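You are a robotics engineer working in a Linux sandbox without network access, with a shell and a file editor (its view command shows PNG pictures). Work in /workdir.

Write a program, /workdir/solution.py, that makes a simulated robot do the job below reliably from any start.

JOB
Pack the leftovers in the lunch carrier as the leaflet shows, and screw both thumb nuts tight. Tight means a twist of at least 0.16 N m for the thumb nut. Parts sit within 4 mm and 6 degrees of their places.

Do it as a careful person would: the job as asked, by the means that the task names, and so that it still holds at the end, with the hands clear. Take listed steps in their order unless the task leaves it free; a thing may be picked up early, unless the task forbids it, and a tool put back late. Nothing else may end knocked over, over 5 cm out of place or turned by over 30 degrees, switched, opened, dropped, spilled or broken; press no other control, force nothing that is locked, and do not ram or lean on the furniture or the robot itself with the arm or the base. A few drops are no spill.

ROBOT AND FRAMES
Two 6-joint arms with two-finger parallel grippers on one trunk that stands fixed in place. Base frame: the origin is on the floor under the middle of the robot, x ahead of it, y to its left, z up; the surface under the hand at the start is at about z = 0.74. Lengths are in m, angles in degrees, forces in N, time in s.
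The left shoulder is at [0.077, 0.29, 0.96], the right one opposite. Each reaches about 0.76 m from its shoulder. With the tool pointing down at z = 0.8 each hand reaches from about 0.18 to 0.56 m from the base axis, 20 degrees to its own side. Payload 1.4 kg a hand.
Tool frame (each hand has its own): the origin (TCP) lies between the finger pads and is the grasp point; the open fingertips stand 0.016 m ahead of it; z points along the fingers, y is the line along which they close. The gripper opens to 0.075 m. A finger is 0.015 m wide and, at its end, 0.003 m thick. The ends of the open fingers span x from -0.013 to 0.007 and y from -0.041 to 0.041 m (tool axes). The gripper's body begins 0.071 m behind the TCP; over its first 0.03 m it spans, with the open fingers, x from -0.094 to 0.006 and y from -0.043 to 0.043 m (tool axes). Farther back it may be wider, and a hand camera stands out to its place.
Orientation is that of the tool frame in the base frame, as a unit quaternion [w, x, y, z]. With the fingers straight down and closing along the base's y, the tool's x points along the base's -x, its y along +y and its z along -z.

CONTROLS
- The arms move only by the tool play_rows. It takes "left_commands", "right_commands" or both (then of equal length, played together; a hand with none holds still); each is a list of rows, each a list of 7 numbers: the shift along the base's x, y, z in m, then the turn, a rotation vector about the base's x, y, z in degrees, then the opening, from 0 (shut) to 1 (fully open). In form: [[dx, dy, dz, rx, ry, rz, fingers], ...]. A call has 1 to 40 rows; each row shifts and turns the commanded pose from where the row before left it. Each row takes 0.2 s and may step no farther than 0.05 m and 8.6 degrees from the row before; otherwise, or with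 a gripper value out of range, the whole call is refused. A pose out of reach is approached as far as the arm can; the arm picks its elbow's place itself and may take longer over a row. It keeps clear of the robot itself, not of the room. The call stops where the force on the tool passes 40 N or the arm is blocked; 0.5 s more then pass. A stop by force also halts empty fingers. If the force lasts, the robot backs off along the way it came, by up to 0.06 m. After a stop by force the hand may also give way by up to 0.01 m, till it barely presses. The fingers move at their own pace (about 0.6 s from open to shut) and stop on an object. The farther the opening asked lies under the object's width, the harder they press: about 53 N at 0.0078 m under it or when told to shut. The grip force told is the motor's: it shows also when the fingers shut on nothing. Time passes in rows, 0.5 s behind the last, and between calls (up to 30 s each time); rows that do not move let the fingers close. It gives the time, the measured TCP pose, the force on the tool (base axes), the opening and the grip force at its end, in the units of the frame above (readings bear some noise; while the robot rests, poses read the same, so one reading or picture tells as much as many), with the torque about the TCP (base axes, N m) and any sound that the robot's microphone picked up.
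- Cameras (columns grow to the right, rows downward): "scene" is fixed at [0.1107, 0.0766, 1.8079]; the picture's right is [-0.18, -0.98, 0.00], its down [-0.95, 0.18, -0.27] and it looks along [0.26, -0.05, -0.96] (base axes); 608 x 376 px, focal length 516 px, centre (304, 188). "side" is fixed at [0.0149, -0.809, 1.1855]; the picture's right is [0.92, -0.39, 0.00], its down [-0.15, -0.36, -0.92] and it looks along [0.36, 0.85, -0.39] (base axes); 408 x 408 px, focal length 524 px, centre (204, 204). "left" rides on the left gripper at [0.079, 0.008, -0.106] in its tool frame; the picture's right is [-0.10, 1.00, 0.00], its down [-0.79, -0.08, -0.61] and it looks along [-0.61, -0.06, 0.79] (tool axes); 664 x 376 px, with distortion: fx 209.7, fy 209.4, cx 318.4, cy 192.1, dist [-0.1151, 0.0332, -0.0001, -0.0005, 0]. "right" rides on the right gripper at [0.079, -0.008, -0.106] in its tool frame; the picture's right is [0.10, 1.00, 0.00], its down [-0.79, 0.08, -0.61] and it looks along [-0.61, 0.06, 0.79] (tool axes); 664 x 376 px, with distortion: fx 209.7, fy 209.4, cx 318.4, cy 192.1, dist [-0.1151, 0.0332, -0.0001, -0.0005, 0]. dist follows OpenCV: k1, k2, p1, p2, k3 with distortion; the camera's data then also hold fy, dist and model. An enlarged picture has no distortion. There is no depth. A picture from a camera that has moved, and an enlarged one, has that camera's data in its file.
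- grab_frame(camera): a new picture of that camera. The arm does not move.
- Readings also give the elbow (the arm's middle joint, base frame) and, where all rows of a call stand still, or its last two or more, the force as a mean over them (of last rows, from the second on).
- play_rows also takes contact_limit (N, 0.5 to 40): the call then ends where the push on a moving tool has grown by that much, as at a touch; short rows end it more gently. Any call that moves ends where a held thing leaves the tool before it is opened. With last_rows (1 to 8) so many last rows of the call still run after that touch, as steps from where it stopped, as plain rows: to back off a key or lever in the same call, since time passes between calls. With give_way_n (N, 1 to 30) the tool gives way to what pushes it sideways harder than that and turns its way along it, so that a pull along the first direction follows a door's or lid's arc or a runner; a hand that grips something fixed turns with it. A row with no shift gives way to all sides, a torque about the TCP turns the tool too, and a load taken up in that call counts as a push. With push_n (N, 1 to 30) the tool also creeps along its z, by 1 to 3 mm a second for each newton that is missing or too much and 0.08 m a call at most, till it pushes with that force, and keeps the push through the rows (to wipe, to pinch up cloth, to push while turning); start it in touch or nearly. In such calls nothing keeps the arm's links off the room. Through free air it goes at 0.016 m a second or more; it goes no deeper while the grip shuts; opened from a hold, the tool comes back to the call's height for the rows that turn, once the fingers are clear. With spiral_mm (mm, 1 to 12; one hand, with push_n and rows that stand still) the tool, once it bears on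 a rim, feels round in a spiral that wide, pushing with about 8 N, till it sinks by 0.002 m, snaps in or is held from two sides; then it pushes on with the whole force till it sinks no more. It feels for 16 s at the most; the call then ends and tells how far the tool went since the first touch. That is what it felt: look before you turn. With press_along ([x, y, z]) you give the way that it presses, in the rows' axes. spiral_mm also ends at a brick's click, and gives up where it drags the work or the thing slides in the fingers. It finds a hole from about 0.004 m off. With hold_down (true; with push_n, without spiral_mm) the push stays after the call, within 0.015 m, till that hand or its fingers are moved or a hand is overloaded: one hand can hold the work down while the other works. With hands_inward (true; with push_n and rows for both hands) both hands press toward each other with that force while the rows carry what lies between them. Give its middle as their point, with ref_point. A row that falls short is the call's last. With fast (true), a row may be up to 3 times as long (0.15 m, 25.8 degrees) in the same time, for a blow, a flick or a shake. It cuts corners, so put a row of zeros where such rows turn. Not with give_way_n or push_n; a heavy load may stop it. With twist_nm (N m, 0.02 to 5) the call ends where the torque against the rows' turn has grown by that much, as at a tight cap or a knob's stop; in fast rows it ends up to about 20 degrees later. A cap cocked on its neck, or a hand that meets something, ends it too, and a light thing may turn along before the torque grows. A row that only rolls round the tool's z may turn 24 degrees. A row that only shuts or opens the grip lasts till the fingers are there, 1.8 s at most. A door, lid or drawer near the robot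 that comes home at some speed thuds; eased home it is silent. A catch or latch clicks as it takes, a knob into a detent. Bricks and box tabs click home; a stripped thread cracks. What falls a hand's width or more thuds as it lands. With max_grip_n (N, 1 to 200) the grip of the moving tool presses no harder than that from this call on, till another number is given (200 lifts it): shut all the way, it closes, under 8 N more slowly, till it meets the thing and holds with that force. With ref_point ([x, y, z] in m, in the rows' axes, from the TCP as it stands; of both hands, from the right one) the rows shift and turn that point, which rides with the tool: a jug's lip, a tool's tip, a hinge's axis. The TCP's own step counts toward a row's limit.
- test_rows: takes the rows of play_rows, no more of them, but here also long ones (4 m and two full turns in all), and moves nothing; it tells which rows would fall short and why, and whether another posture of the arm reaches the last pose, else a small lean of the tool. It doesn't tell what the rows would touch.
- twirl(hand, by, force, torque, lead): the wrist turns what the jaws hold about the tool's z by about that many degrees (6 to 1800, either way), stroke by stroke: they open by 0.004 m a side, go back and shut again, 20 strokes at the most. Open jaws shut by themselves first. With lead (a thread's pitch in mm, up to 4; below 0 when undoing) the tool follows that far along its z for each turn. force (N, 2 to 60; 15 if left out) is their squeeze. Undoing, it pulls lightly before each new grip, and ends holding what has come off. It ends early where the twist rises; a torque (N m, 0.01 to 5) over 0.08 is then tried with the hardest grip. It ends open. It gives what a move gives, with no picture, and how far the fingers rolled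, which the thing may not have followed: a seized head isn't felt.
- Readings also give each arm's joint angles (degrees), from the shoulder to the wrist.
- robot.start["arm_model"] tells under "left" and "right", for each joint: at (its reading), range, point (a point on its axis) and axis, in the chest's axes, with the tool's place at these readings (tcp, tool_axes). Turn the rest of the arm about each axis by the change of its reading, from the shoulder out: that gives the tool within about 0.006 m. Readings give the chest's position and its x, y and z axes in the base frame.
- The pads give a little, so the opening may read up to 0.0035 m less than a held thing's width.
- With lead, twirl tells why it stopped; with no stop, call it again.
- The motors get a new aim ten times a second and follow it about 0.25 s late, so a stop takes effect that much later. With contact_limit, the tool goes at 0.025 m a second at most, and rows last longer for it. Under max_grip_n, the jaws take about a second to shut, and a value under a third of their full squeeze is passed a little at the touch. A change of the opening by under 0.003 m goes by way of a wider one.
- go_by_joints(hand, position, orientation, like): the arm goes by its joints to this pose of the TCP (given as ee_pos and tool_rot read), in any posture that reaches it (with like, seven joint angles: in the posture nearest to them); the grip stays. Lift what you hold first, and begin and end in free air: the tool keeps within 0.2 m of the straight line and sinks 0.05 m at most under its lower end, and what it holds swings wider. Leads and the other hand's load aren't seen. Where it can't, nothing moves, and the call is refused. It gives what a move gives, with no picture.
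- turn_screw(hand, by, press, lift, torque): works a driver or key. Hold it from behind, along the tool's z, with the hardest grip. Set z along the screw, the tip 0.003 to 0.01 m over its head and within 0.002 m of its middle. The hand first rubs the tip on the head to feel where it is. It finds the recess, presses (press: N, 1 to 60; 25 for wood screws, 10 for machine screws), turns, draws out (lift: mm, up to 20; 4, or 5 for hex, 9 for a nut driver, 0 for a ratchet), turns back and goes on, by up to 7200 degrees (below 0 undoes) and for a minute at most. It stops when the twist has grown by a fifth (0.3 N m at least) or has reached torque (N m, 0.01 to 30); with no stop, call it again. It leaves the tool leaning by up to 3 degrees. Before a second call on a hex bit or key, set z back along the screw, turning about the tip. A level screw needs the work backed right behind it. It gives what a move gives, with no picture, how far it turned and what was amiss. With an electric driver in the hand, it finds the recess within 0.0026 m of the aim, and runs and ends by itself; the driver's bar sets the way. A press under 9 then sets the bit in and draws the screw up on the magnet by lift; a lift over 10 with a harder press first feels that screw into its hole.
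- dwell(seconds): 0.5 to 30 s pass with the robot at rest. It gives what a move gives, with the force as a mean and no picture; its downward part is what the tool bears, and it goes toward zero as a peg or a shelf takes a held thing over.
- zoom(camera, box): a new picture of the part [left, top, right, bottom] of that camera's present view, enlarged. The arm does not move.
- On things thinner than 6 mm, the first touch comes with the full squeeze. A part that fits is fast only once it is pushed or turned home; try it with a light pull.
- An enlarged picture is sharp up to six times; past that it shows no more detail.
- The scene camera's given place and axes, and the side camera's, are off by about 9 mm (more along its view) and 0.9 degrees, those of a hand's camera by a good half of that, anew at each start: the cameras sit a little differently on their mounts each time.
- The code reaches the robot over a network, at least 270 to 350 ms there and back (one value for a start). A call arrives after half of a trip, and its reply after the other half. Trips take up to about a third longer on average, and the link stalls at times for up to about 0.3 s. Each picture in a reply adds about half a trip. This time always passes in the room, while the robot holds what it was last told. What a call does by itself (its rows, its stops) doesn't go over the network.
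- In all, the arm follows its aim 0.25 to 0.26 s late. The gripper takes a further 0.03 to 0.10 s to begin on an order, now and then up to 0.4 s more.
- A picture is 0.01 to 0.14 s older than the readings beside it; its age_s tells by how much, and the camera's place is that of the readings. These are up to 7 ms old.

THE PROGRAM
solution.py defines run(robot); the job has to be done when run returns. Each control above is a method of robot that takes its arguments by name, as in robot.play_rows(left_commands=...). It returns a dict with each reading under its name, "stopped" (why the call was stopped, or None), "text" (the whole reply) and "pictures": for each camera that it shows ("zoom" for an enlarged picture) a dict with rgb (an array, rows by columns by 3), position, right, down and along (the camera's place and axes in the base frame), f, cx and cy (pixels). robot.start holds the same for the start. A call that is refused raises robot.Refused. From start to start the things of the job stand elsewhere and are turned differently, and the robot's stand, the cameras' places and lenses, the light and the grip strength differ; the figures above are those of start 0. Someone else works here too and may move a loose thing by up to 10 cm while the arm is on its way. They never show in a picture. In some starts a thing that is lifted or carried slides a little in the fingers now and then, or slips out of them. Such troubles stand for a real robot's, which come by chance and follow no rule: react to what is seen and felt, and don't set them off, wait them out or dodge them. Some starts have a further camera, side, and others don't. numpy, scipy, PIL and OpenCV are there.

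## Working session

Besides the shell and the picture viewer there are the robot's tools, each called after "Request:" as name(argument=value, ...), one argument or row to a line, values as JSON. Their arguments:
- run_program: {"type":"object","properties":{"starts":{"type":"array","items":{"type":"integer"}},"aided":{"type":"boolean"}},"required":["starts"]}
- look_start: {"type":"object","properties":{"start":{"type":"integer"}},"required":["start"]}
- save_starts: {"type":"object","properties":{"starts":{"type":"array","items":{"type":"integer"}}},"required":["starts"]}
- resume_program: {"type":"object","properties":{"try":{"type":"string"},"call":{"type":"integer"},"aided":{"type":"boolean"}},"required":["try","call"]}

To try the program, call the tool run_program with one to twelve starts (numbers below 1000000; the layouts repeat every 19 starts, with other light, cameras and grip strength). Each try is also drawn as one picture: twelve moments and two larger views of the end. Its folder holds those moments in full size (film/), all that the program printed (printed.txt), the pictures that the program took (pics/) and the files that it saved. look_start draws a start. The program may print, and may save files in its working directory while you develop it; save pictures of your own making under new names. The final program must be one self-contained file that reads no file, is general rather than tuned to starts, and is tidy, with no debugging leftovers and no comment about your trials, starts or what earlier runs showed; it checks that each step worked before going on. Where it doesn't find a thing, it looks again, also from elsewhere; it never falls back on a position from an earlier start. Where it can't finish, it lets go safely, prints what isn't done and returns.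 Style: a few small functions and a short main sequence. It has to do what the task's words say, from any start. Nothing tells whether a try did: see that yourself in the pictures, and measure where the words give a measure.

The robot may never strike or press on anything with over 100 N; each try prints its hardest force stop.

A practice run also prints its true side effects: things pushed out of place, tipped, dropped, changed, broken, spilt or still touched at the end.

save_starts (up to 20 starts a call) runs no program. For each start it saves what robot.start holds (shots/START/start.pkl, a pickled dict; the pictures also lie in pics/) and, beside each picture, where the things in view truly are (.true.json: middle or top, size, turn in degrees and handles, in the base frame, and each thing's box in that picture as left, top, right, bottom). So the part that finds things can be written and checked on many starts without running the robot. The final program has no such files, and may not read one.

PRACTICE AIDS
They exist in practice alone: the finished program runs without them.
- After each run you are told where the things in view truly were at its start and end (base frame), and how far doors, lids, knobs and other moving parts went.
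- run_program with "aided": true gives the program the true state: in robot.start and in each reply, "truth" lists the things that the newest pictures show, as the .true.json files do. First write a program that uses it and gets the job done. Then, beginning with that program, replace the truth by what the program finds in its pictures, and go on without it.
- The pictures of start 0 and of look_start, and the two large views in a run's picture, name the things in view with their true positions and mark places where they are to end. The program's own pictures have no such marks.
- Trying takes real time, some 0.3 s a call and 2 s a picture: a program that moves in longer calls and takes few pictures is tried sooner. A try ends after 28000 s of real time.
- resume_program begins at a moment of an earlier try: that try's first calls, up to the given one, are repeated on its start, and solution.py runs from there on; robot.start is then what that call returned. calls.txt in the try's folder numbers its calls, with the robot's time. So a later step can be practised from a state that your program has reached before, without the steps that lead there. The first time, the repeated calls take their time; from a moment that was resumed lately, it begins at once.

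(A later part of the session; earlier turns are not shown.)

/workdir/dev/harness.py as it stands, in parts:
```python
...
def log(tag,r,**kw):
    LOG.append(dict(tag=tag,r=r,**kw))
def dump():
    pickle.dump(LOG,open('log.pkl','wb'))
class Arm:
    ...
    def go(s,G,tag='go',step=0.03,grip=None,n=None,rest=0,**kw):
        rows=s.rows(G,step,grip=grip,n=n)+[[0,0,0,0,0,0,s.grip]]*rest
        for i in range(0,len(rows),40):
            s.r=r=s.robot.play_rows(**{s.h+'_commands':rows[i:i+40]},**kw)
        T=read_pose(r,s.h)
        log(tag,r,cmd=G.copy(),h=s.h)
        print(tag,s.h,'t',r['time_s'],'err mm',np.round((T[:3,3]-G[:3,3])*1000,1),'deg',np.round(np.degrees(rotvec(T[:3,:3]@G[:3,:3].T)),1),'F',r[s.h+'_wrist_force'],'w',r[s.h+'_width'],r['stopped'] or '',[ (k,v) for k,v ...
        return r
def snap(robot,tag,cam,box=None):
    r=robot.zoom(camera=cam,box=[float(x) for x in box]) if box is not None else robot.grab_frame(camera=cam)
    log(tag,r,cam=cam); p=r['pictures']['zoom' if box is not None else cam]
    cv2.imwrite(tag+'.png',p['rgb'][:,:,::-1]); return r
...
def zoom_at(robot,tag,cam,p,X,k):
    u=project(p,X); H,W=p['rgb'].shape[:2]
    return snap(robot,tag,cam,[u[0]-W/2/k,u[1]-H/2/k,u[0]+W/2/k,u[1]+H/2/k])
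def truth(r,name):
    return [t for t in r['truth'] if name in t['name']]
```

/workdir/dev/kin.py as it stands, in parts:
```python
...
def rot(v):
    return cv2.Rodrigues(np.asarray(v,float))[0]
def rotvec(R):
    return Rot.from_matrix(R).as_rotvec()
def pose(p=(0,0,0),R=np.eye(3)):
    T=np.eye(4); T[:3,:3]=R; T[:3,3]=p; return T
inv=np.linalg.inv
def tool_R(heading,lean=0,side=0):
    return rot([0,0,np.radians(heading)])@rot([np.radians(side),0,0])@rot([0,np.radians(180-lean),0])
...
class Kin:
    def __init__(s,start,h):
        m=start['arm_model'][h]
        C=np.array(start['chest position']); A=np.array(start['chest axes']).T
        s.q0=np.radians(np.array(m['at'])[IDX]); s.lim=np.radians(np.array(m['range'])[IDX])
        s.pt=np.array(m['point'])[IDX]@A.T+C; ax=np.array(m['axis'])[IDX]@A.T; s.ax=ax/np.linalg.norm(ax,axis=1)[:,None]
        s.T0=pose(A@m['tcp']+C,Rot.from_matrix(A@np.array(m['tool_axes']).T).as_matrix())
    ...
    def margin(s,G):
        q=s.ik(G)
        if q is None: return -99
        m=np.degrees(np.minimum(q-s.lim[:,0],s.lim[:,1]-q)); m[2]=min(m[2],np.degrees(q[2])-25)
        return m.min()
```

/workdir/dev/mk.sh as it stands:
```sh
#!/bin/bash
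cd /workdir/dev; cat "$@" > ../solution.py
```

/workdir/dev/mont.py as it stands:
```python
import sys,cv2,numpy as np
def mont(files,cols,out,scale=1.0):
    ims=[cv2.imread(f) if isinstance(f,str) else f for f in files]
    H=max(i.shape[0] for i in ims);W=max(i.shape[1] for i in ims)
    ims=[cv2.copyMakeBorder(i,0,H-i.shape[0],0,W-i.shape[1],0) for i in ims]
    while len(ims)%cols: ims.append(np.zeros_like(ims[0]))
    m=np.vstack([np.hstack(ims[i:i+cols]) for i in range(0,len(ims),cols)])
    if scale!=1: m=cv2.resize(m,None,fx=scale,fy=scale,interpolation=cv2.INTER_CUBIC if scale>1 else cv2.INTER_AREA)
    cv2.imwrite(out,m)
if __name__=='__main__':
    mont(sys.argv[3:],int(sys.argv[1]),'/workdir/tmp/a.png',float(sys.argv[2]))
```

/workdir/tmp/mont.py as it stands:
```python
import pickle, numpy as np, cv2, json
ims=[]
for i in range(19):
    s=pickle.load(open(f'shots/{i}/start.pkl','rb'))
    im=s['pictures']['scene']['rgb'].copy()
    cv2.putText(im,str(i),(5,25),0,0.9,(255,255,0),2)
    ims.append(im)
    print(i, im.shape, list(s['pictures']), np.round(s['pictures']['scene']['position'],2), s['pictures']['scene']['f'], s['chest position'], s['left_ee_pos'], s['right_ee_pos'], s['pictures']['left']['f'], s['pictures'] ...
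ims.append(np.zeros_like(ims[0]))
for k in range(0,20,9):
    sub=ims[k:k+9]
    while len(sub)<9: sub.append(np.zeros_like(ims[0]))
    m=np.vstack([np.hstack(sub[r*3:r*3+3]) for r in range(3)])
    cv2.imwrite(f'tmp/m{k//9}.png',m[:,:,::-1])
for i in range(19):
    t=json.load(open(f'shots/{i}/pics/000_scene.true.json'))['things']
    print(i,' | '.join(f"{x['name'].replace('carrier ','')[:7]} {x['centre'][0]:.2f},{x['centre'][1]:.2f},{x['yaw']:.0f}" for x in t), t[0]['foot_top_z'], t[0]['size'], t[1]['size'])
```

View /workdir/tmp/b.png

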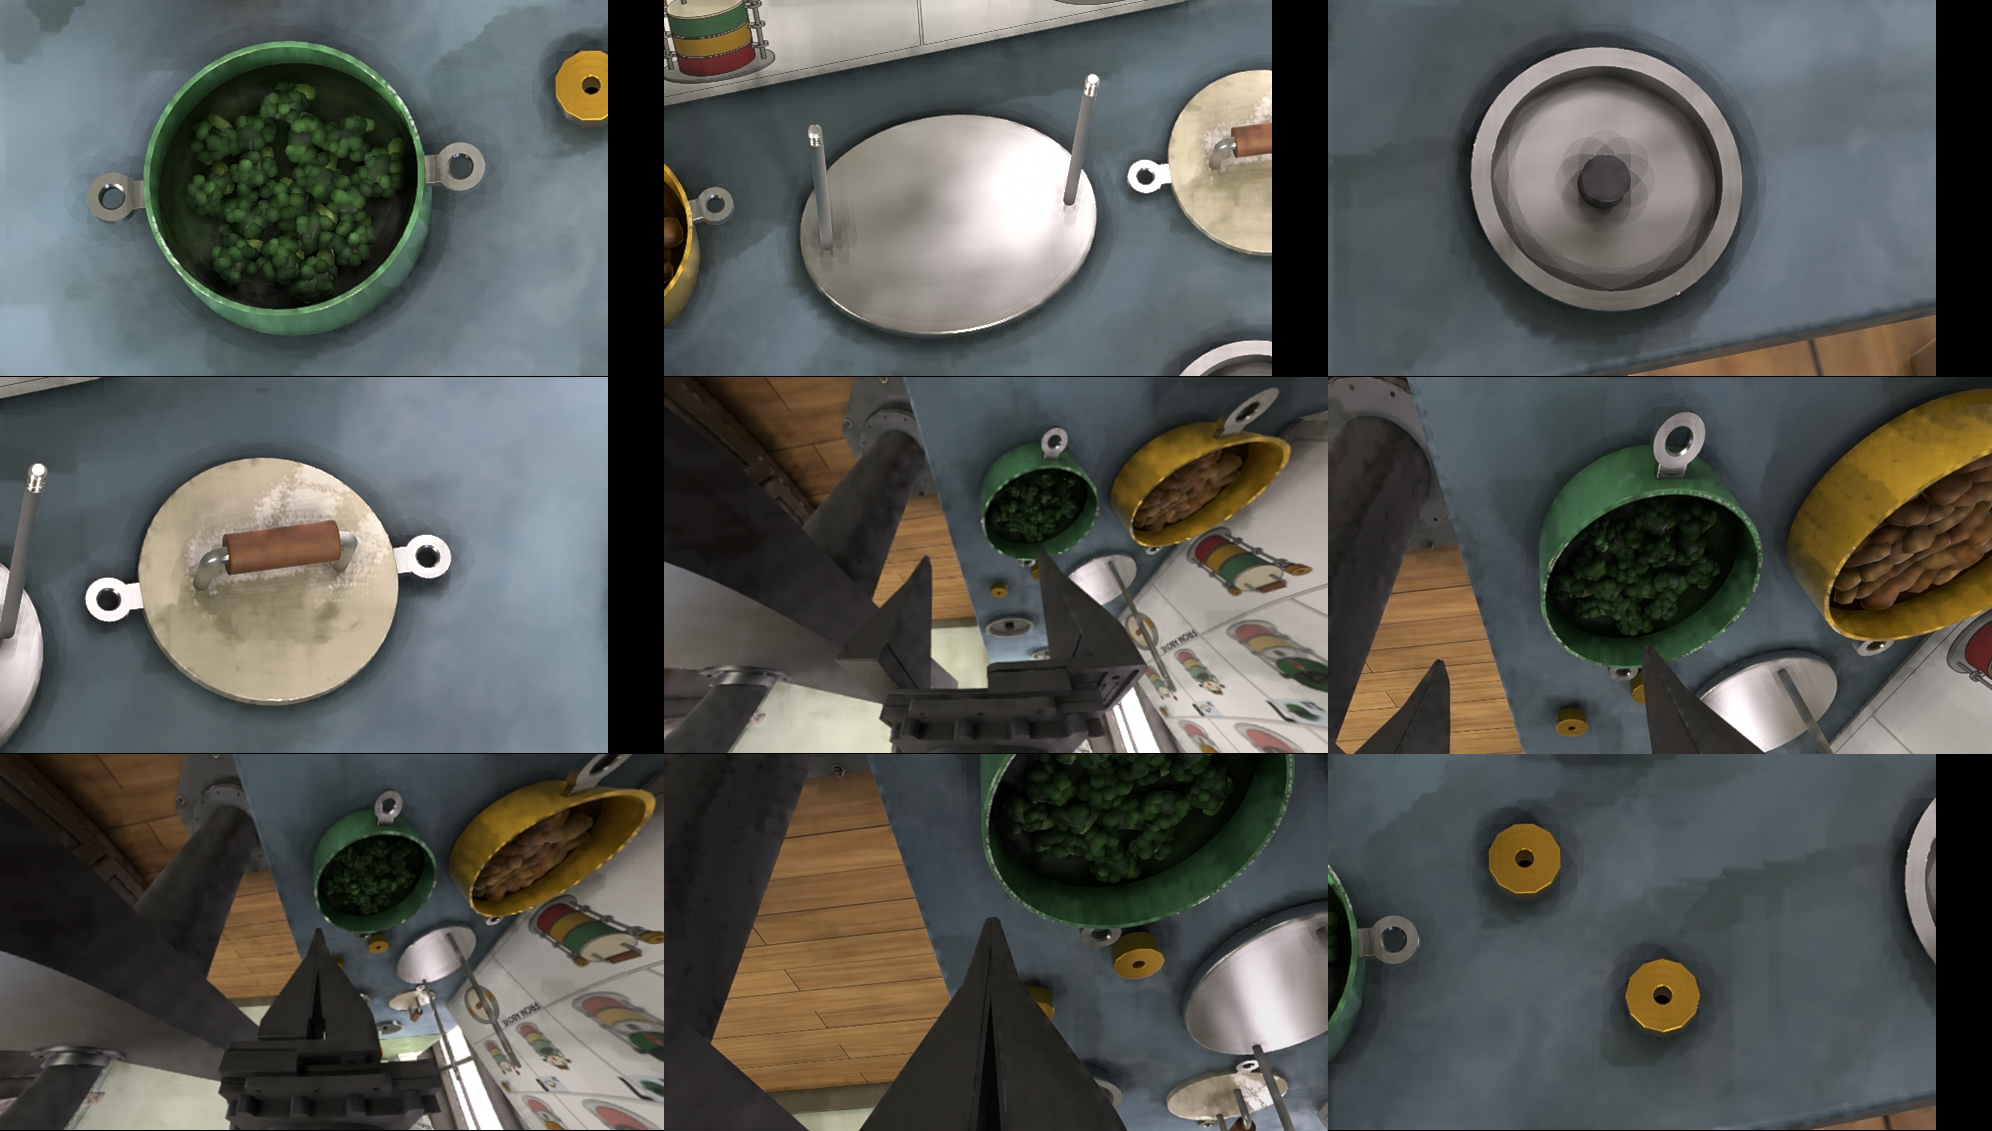

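View /workdir/tmp/a.png

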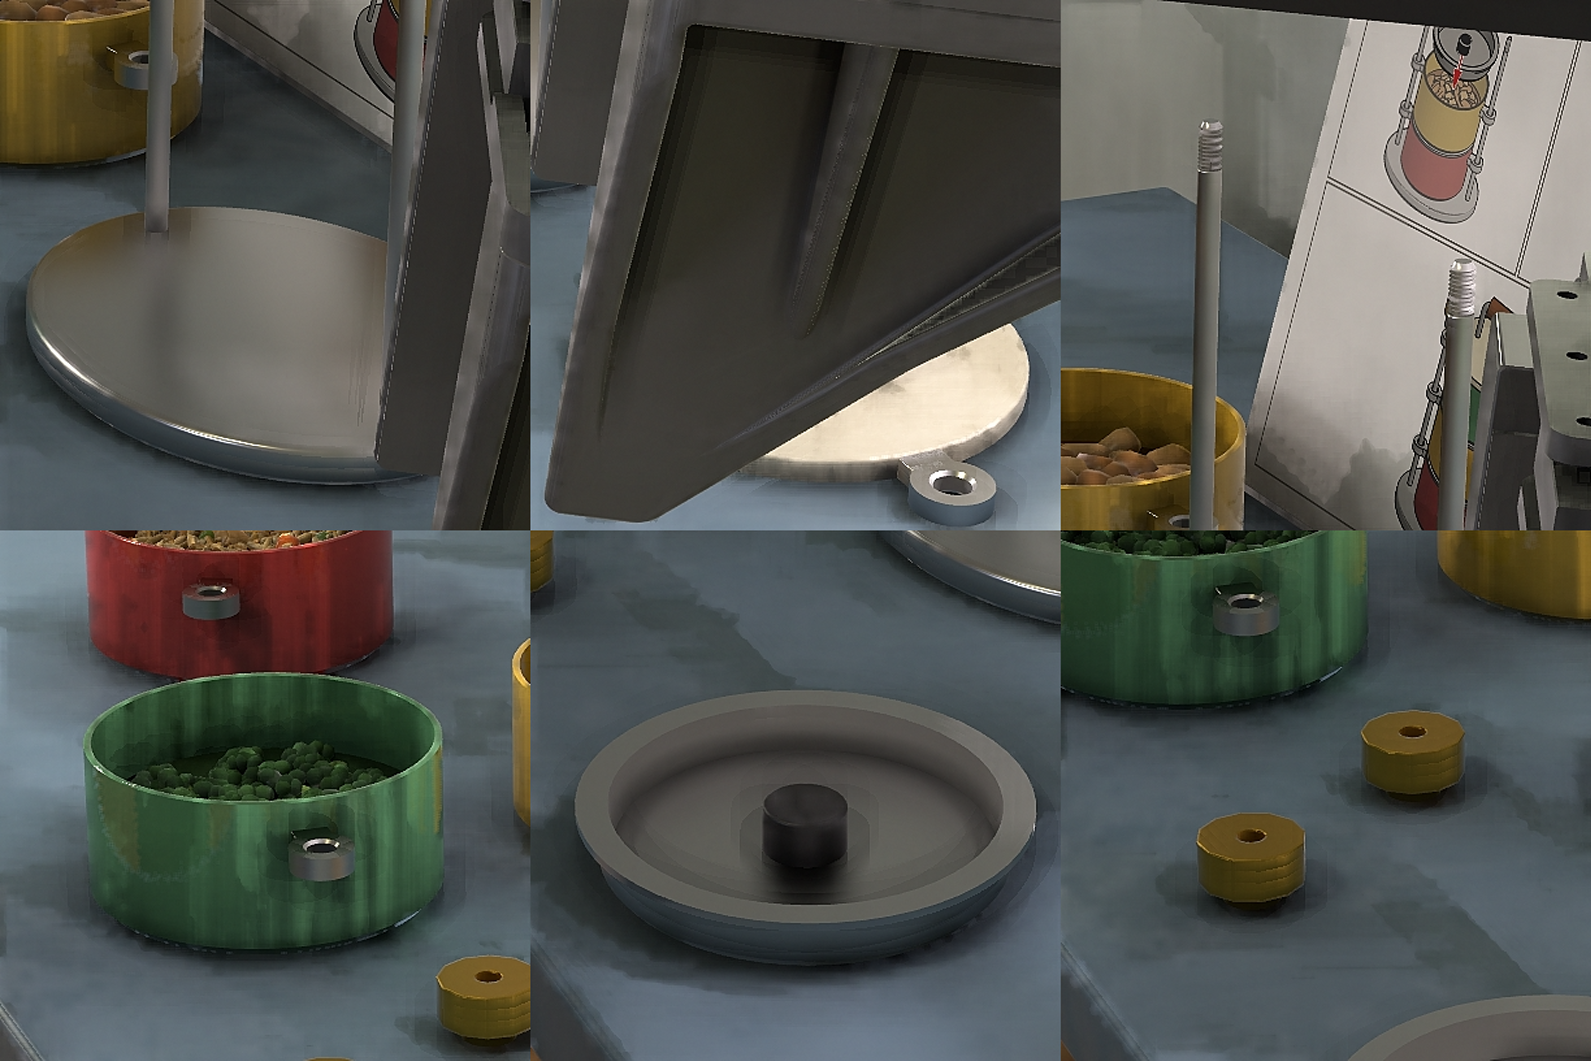

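```bash
cd /workdir/dev; cat > vis.py <<'E'
def apply(T,X):
    return np.asarray(X,float)@T[:3,:3].T+T[:3,3]
def skew_twist(T,x):
    return pose(T[:3,3]+x[:3],rot(x[3:])@T[:3,:3])
def diff(A,B):
    return np.r_[A[:3,3]-B[:3,3],rotvec(A[:3,:3]@B[:3,:3].T)]
class Picture:
    def __init__(s,p):
        s.rgb=p['rgb']; s.h,s.w=s.rgb.shape[:2]
        s.T=pose(p['position'],Rot.from_matrix(np.array([p['right'],p['down'],p['along']]).T).as_matrix())
        s.f=p['f']; s.fy=p.get('fy',s.f); s.c=np.array([p['cx'],p['cy']])-0.5
        s.k=p.get('dist',(0,0)); s.masks=[]
        g=cv2.GaussianBlur(np.log(s.rgb.astype(np.float32)+25),(0,0),0.8)
        s.gx=cv2.Sobel(g,-1,1,0)/8; s.gy=cv2.Sobel(g,-1,0,1)/8
    def project(s,X):
        C=(np.asarray(X,float)-s.T[:3,3])@s.T[:3,:3]
        u=C[...,:2]/np.maximum(C[...,2:],1e-3); r=np.minimum((u*u).sum(-1,keepdims=True),4)
        return u*(1+s.k[0]*r+s.k[1]*r*r)*[s.f,s.fy]+s.c
    def inside(s,u,m=2):
        return (u[...,0]>m)&(u[...,0]<s.w-1-m)&(u[...,1]>m)&(u[...,1]<s.h-1-m)
    def sample(s,img,u):
        u=u.astype(np.float32)
        return cv2.remap(img,u[...,0],u[...,1],cv2.INTER_LINEAR)
    def edge(s,u,n):
        g=s.sample(s.gx,u)*n[...,:1]+s.sample(s.gy,u)*n[...,1:]
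        t=s.sample(s.gx,u)*n[...,1:]-s.sample(s.gy,u)*n[...,:1]
        return np.maximum(np.linalg.norm(g,axis=-1)-np.linalg.norm(t,axis=-1),0)
class Solid:
    def __init__(s,r,z0,z1,x=0,marks=(),b=None,T=None,foot=True,top=True):
        s.r=np.array([r,b or r]); s.z0=z0; s.z1=z1; s.marks=marks; s.foot=foot; s.top=top
        s.T=pose([x,0,0]) if T is None else T
    def outline(s,eye):
        e=apply(inv(s.T),eye); P=[];D=[]
        rings=[(s.r,s.z1)]*s.top+[(s.r,s.z0)]*s.foot+[(np.array([m,m]),s.z1) for m in s.marks]
        for r,z in rings:
            a=np.linspace(0,2*np.pi,int(14+r[0]*1300),endpoint=False); c,n=np.cos(a),np.sin(a)
            P.append(np.c_[r[0]*c,r[1]*n,z+0*a]); D.append(np.c_[-r[0]*n,r[1]*c,0*a])
        u=e[:2]/s.r; d=np.linalg.norm(u)
        if d>1.02 and s.z1-s.z0>0.009:
            z=np.arange(s.z0+0.002,s.z1-0.001,0.003)
            for sg in (-1,1):
                a=np.arctan2(u[1],u[0])+sg*np.arccos(1/d)
                P.append(np.c_[np.tile(s.r*[np.cos(a),np.sin(a)],(len(z),1)),z]); D.append(np.tile([0,0,1.],(len(z),1)))
        s.groups=np.concatenate([[i]*len(p) for i,p in enumerate(P)])
        D=np.vstack(D)
        return apply(s.T,np.vstack(P)),D/np.linalg.norm(D,axis=1)[:,None]@s.T[:3,:3].T
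    def hides(s,X,eye,grow=-2e-4):
        Ti=inv(s.T); X=apply(Ti,X); d=apply(Ti,eye)-X; r=s.r+grow
        p,v=X[:,:2]/r,d[:,:2]/r
        a=(v*v).sum(1)+1e-12; b=(p*v).sum(1); disc=b*b-a*((p*p).sum(1)-1); root=np.sqrt(np.maximum(disc,0))
        dz=np.where(np.abs(d[:,2])<1e-9,1e-9,d[:,2]); t=np.sort([(s.z0-grow-X[:,2])/dz,(s.z1+grow-X[:,2])/dz],axis=0)
        return (disc>0)&(np.maximum(np.maximum((-b-root)/a,t[0]),0)<np.minimum(np.minimum((-b+root)/a,t[1]),1))
def outline(shape,T,pic,others=()):
    eye=apply(inv(T),pic.T[:3,3])
    parts=[s.outline(eye) for s in shape]
    P=np.vstack([p for p,_ in parts]); D=np.vstack([d for _,d in parts])
    G=np.concatenate([s.groups+10*i for i,s in enumerate(shape)])
    ok=~np.any([s.hides(P,eye) for s in shape],axis=0)
    P=apply(T,P); D=D@T[:3,:3].T
    for sh,To in others:
        Ti=inv(To)
        for s in sh: ok&=~s.hides(apply(Ti,P),apply(Ti,pic.T[:3,3]),0.001)
    u=pic.project(P); ok&=pic.inside(u)
    t=pic.project(P+D*1e-4)-u; n=np.c_[-t[:,1],t[:,0]]/(np.linalg.norm(t,axis=1)[:,None]+1e-12)
    return P[ok],u[ok],n[ok],G[ok]
def match(pic,u,n,sigma):
    d=np.linspace(-2.5,2.5,int(np.clip(10*sigma,15,61))|1)*sigma
    e=pic.edge(u[:,None]+d[None,:,None]*n[:,None],n[:,None])
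    peak=np.zeros_like(e,bool); peak[:,1:-1]=(e[:,1:-1]>=e[:,:-2])&(e[:,1:-1]>e[:,2:])
    v=peak*e/(e+0.04)*np.exp(-0.5*(d/sigma)**2)
    j=np.clip(v.argmax(1),1,len(d)-2); i=np.arange(len(u))
    a,b,c=e[i,j-1],e[i,j],e[i,j+1]
    off=d[j]+(d[1]-d[0])*np.clip(0.5*(a-c)/np.minimum(a-2*b+c,-1e-9),-1,1)
    return off,v[i,j]
def fit(shape,T0,pics,sd,others=(),start=0.003,T=None,report=False):
    T=T0 if T is None else T
    W=np.diag(1/np.square(sd))
    for s in np.r_[np.geomspace(start,0.0003,9),0.0003,0.0003]:
        H=W.copy(); g=W@diff(T0,T); score=[]; rep=[]
        for pic in pics:
            P,u,n,G=outline(shape,T,pic,others)
            if len(P)<5: continue
            scale=pic.f/max(((T[:3,3]-pic.T[:3,3])@pic.T[:3,2]),0.03)
            sigma=max(s*scale,1.0)
            off,w=match(pic,u,n,sigma)
            Jp=np.stack([((pic.project(P+1e-5*e)-u)*n).sum(1)/1e-5 for e in np.eye(3)],1)
            J=np.c_[Jp,np.cross(P-T[:3,3],Jp)]
            ww=w**2/sigma**2/2
            H+=J.T@(J*ww[:,None]); g+=J.T@(ww*off); score.append(w); rep.append((P,u,n,G,off,w,scale))
        T=skew_twist(T,np.linalg.solve(H,g))
    sc=np.concatenate(score).mean() if score else 0
    return (T,sc,rep,H) if report else (T,sc)
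def shift_search(shape,T,pic,reach,others=(),turns=(0,)):
    best=(-1,T)
    for a in turns:
        Ta=T@pose(R=rot([0,0,a]))
        P,u,n,G=outline(shape,Ta,pic,others)
        z=(P.mean(0)-pic.T[:3,3])@pic.T[:3,2]; px=reach*pic.f/z
        g=np.linspace(-px,px,int(min(2*px/1.5,60))|1); S=np.stack(np.meshgrid(g,g),-1).reshape(-1,2)
        e=pic.edge(u[None]+S[:,None],n[None]); sc=(e/(e+0.04)).mean(1); j=sc.argmax()
        if sc[j]>best[0]: best=(sc[j],pose(Ta[:3,3]+pic.T[:3,:2]@S[j]*z/pic.f,Ta[:3,:3]))
    return best[1]
def draw(pic,items,k=1,img=None):
    im=cv2.resize(pic.rgb[:,:,::-1].copy(),None,fx=k,fy=k,interpolation=cv2.INTER_CUBIC) if img is None else img
    for shape,T,*o in items:
        P,u,n,G=outline(shape,T,pic,o[0] if o else ())
        for p in u: cv2.circle(im,tuple(np.round(((p+0.5)*k-0.5)*16).astype(int)),16,(255,0,255),-1,cv2.LINE_AA,4)
    return im
ROD=0.0595
TIER=[Solid(.048,0,.044,marks=[.0455])]+[Solid(.009,.026,.032,x,marks=[.005]) for x in (-ROD,ROD)]
LID=[Solid(.048,.012,.014,marks=[.0405,.009]),Solid(.0445,0,.012,top=False)]
FRAME=[Solid(.073,0,.008,b=.056)]+[Solid(.003,.008,.163,x,foot=False) for x in (-ROD,ROD)]
NUT=[Solid(.0128,.004,.016,marks=[.0033]),Solid(.007,0,.004,top=False)]
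COVER=[Solid(.048,0,.004)]+[Solid(.009,0,.006,x,marks=[.005]) for x in (-ROD,ROD)]+[Solid(.007,-.02,.02,T=pose([0,0,.037],rot([0,np.pi/2,0])))]
E
cat > t2.py <<'E'
from kin import *
exec(open('vis.py').read())
from mont import mont
import pickle
L={e['tag']:e for e in pickle.load(open('../runs/003_start0/log.pkl','rb'))}
def pic(t): return Picture(list(L[t]['r']['pictures'].values())[0])
def at(x,y,yaw): return pose([x,y,.74],rot([0,0,np.radians(yaw)]))
ims=[]
for tags,sh,T in [(['sc_green','sd_green','L_above_z'],TIER,at(.354,.155,-96)),(['sc_frame','sd_frame','sd_base'],FRAME,at(.464,-.01,-90)),(['sc_lid','sd_lid'],LID,at(.329,-.133,0)),(['sc_cover'],COVER,at(.468,-.17,-93)),(['sc_nut','sd_nut'],NUT,at(.315,.007,0))]:
  for t in tags:
    p=pic(t); T1=shift_search(sh,T,p,0.03)
    hand=t[0]=='L'
    T2,sc,rep,H=fit(sh,T1,[p],[.01]*3+[.05 if hand else .01]*3,report=True)
    P,u,n,G,off,w,scale=rep[0]
    print(t,'score %.2f'%sc,diff(T2,T)[:3]*1000,np.degrees(diff(T2,T)[3:]))
    off,w=match(p,u,n,max(1,0.001*scale))
    print('   ',{int(g):(round(float(np.median(off[G==g])/scale*1000),2),round(float(w[G==g].mean()),2)) for g in np.unique(G)})
    ims.append(draw(p,[(sh,T2)]))
mont(ims,4,'../tmp/a.png',0.75)
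E
python3 t2.py
```

```text
sc_green score 0.57 [ 4.8264  6.1449 -9.8221] [ 0.3528 -0.8244  0.535 ]
    {0: (-0.16, 0.78), 1: (-0.28, 0.7), 2: (0.1, 0.91), 3: (0.02, 0.89), 4: (-0.09, 0.8), 10: (0.01, 0.52), 11: (-0.61, 0.39), 12: (-0.31, 0.58), 20: (-0.12, 0.63), 21: (-0.13, 0.3), 22: (-0.74, 0.61)}
sd_green score 0.54 [-2.5094 -7.3645 -3.6588] [-0.3491 -0.2177 -0.0653]
    {0: (-0.07, 0.77), 1: (0.11, 0.61), 2: (0.08, 0.88), 3: (0.33, 0.58), 4: (-0.17, 0.66), 20: (0.7, 0.37), 21: (-0.31, 0.23), 22: (0.14, 0.31)}
L_above_z score 0.49 [-1.3021 -4.1566  2.4902] [-1.6171  0.109   0.019 ]
    {0: (-0.12, 0.58), 1: (-0.25, 0.55), 2: (0.11, 0.81), 3: (-0.04, 0.58), 4: (0.11, 0.79), 10: (0.02, 0.56), 11: (-1.23, 0.31), 12: (-0.6, 0.55), 20: (-0.52, 0.36), 22: (-0.24, 0.34)}
sc_frame score 0.59 [  6.2759   7.3648 -11.6361] [ 0.277  -0.0868 -0.6131]
    {0: (-0.16, 0.86), 1: (-0.46, 0.53), 10: (-0.14, 0.39), 11: (-0.24, 0.62), 12: (-0.11, 0.68), 20: (0.3, 0.69), 21: (0.28, 0.78), 22: (-0.02, 0.56)}
sd_frame score 0.70 [-0.9445 -4.321  -4.1483] [-0.2554 -0.2343  0.4966]
    {10: (0.09, 0.69), 11: (-0.01, 0.84), 12: (0.01, 0.8), 20: (-0.01, 0.66), 21: (0.05, 0.81), 22: (-0.01, 0.79)}
sd_base score 0.48 [ 1.4158 -0.4973 -3.6929] [-0.4222 -0.2927  0.7026]
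    {0: (0.08, 0.57), 1: (-0.12, 0.68), 11: (-0.05, 0.72), 12: (-0.0, 0.8), 21: (0.08, 0.66), 22: (-0.05, 0.49)}
sc_lid score 0.67 [ 6.6213  6.7462 -9.795 ] [0.1407 0.0013 0.    ]
    {0: (-0.07, 0.91), 1: (-0.28, 0.88), 2: (0.36, 0.84), 3: (-0.39, 0.71)}
sd_lid score 0.46 [ 0.8315 -3.1645 -3.6416] [-0.3652 -0.2496 -0.    ]
    {0: (0.01, 0.8), 1: (-0.08, 0.7), 2: (0.47, 0.63), 3: (-0.78, 0.54), 10: (-0.08, 0.46)}
sc_cover score 0.59 [  7.7245   6.8537 -14.6731] [-0.024  -0.5007  0.4342]
    {0: (-0.01, 0.88), 1: (-0.03, 0.84), 10: (-0.12, 0.66), 11: (-0.17, 0.6), 12: (-0.58, 0.69), 20: (-0.32, 0.72), 21: (-0.07, 0.38), 22: (-0.61, 0.73), 30: (-0.03, 0.79), 31: (-0.16, 0.69), 32: (-0.01, 0.85), 33: (0.44, 0.81)}
sc_nut score 0.68 [ 4.2834  6.1162 -5.5264] [ 0.1149 -0.0362 -0.    ]
    {0: (-0.04, 0.88), 1: (-0.49, 0.47), 2: (-0.15, 0.92), 3: (-0.02, 0.88), 4: (-0.19, 0.88)}
sd_nut score 0.52 [ 1.7059  3.1392 -8.1419] [-0.2366 -0.0214 -0.    ]
    {0: (-0.13, 0.76), 1: (-0.99, 0.53), 2: (-0.12, 0.81), 3: (0.45, 0.74), 4: (-0.32, 0.81), 10: (0.17, 0.67)}
```

View /workdir/tmp/a.png

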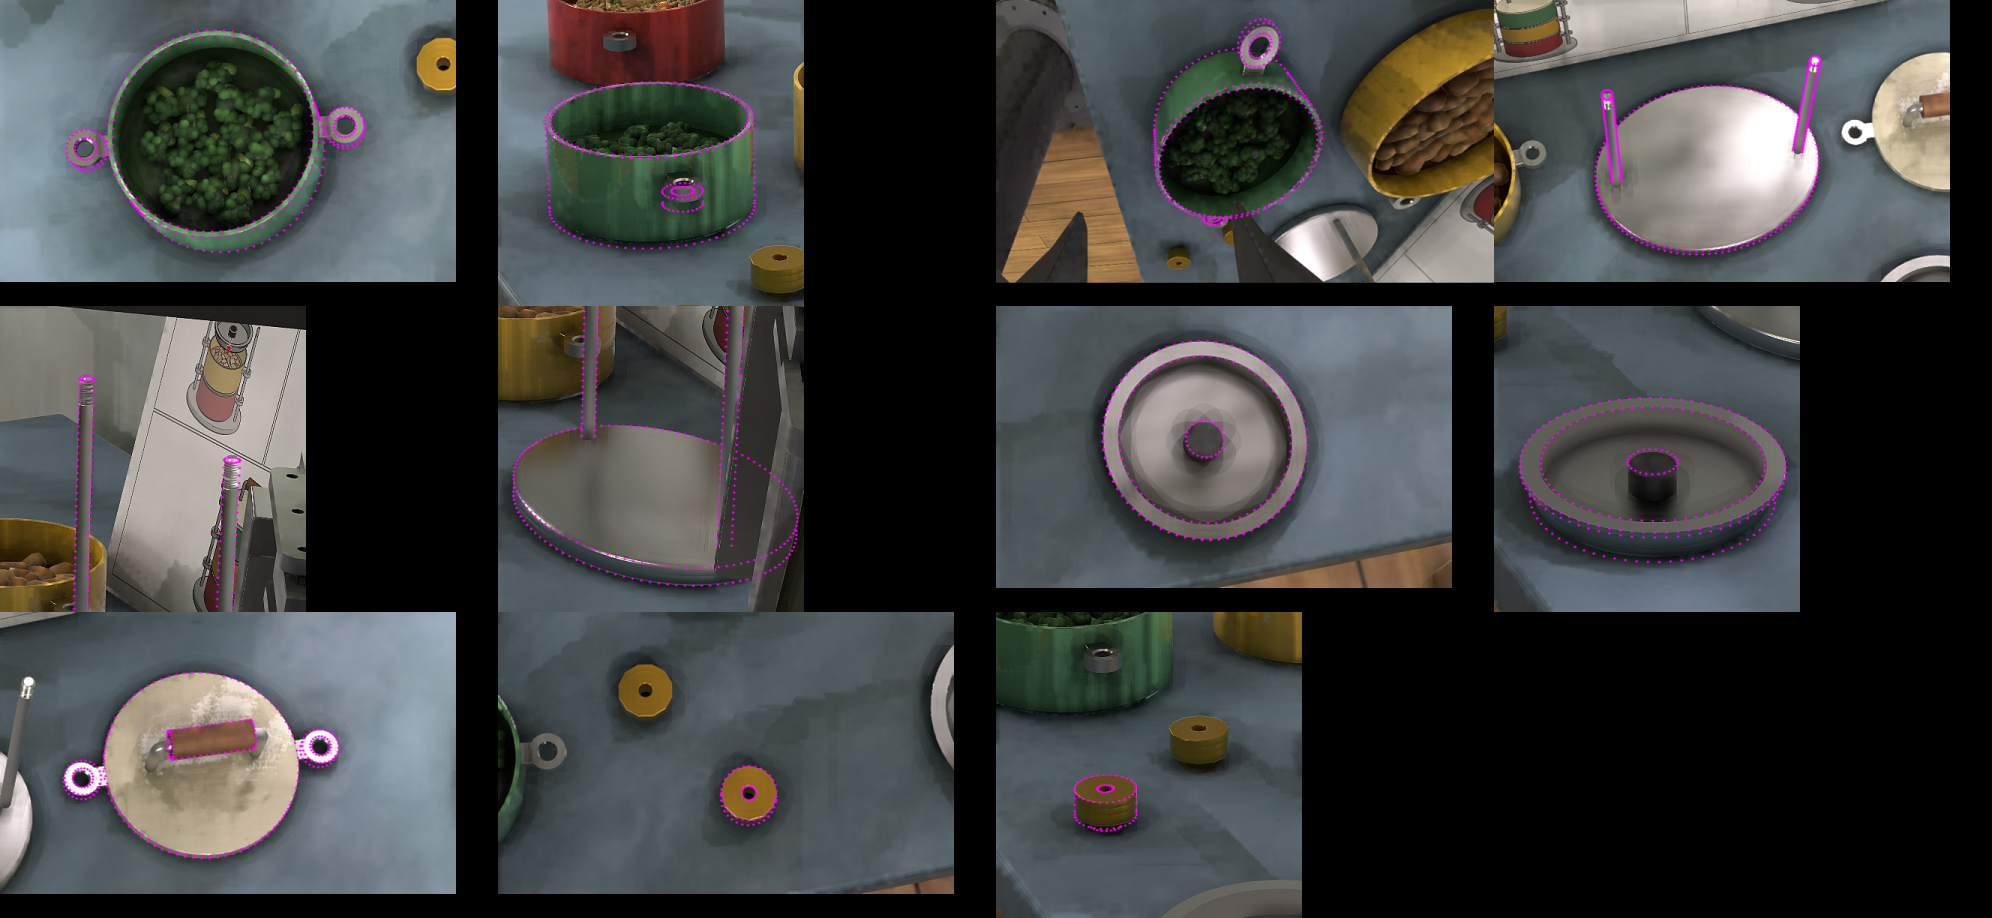

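```bash
cd /workdir/dev; cat > e2.py <<'E'
def run(robot):
    try: main(robot)
    finally: dump()
def main(robot):
    A={h:Arm(robot,h) for h in ('left','right')}
    log('start',robot.start)
    rng=np.random.default_rng(1)
    tr=lambda n,i=0: np.array(truth(robot.start,n)[i]['centre'])
    for h,sg in (('left',1),('right',-1)):
        A[h].go(pose([.25,.42*sg,.96],tool_R(0,15)))
    for h,sg in (('left',1),('right',-1)):
        a=A[h]; K=Kin(robot.start,h); n=0
        while n<22:
            G=pose([rng.uniform(.24,.42),sg*rng.uniform(0.0,.36),rng.uniform(.84,.99)],tool_R(sg*rng.uniform(-110,30),rng.uniform(-5,35),rng.uniform(-10,10)))
            if K.margin(G)<8 or (G[2,3]<.95 and G[1,3]*sg<.2 and G[0,3]>.3): continue
            if n:
                U=a.cmd.copy(); U[2,3]=max(U[2,3],.95); V=G.copy(); V[2,3]=max(V[2,3],.95)
                if K.margin(U)<2 or K.margin(V)<2:
                    if K.margin(U)<2: U=a.cmd
                    if K.margin(V)<2: continue
                a.go(U,'via'); a.go(V,'via')
            a.go(G,'pose',rest=2)
            r=snap(robot,'%s%02d'%(h,n),h); n+=1
        views=[('brocc',0,-60,45,.10),('brocc',0,-20,35,.08),('frame',0,-40,35,.12)] if sg>0 else [('inner',0,60,45,.08),('cover',0,70,40,.08),('thumb',0,70,40,.06),('frame',0,35,30,.10)]
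        for i,(nm,j,hd,ln,d) in enumerate(views):
            X=tr(nm,j); 
            p=X-d*np.array([np.cos(np.radians(hd)),np.sin(np.radians(hd)),0]); p[2]=.835 if nm!='frame' else .92
            G=pose(p,tool_R(hd,ln))
            if K.margin(G)<2: print('skip',nm); continue
            U=a.cmd.copy(); U[2,3]=max(U[2,3],.92); V=G.copy(); V[2,3]=.92
            a.go(U,'via'); a.go(V,'via'); a.go(G,'pose',rest=2)
            r=snap(robot,'%s_v%d'%(h,i),h)
            if nm=='frame':
                zoom_at(robot,'%s_z%d_top'%(h,i),h,r['pictures'][h],X+[0,0,.07],1.5)
                zoom_at(robot,'%s_z%d_bot'%(h,i),h,r['pictures'][h],X-[0,0,.07],2)
            else: zoom_at(robot,'%s_z%d'%(h,i),h,r['pictures'][h],X,5 if nm=='thumb' else 2.5)
        U=a.cmd.copy(); U[2,3]=.95; a.go(U,'via')
        a.go(pose([.25,.42*sg,.96],tool_R(0,15)))
E
./mk.sh kin.py harness.py e2.py
```

```text
(no output)
```

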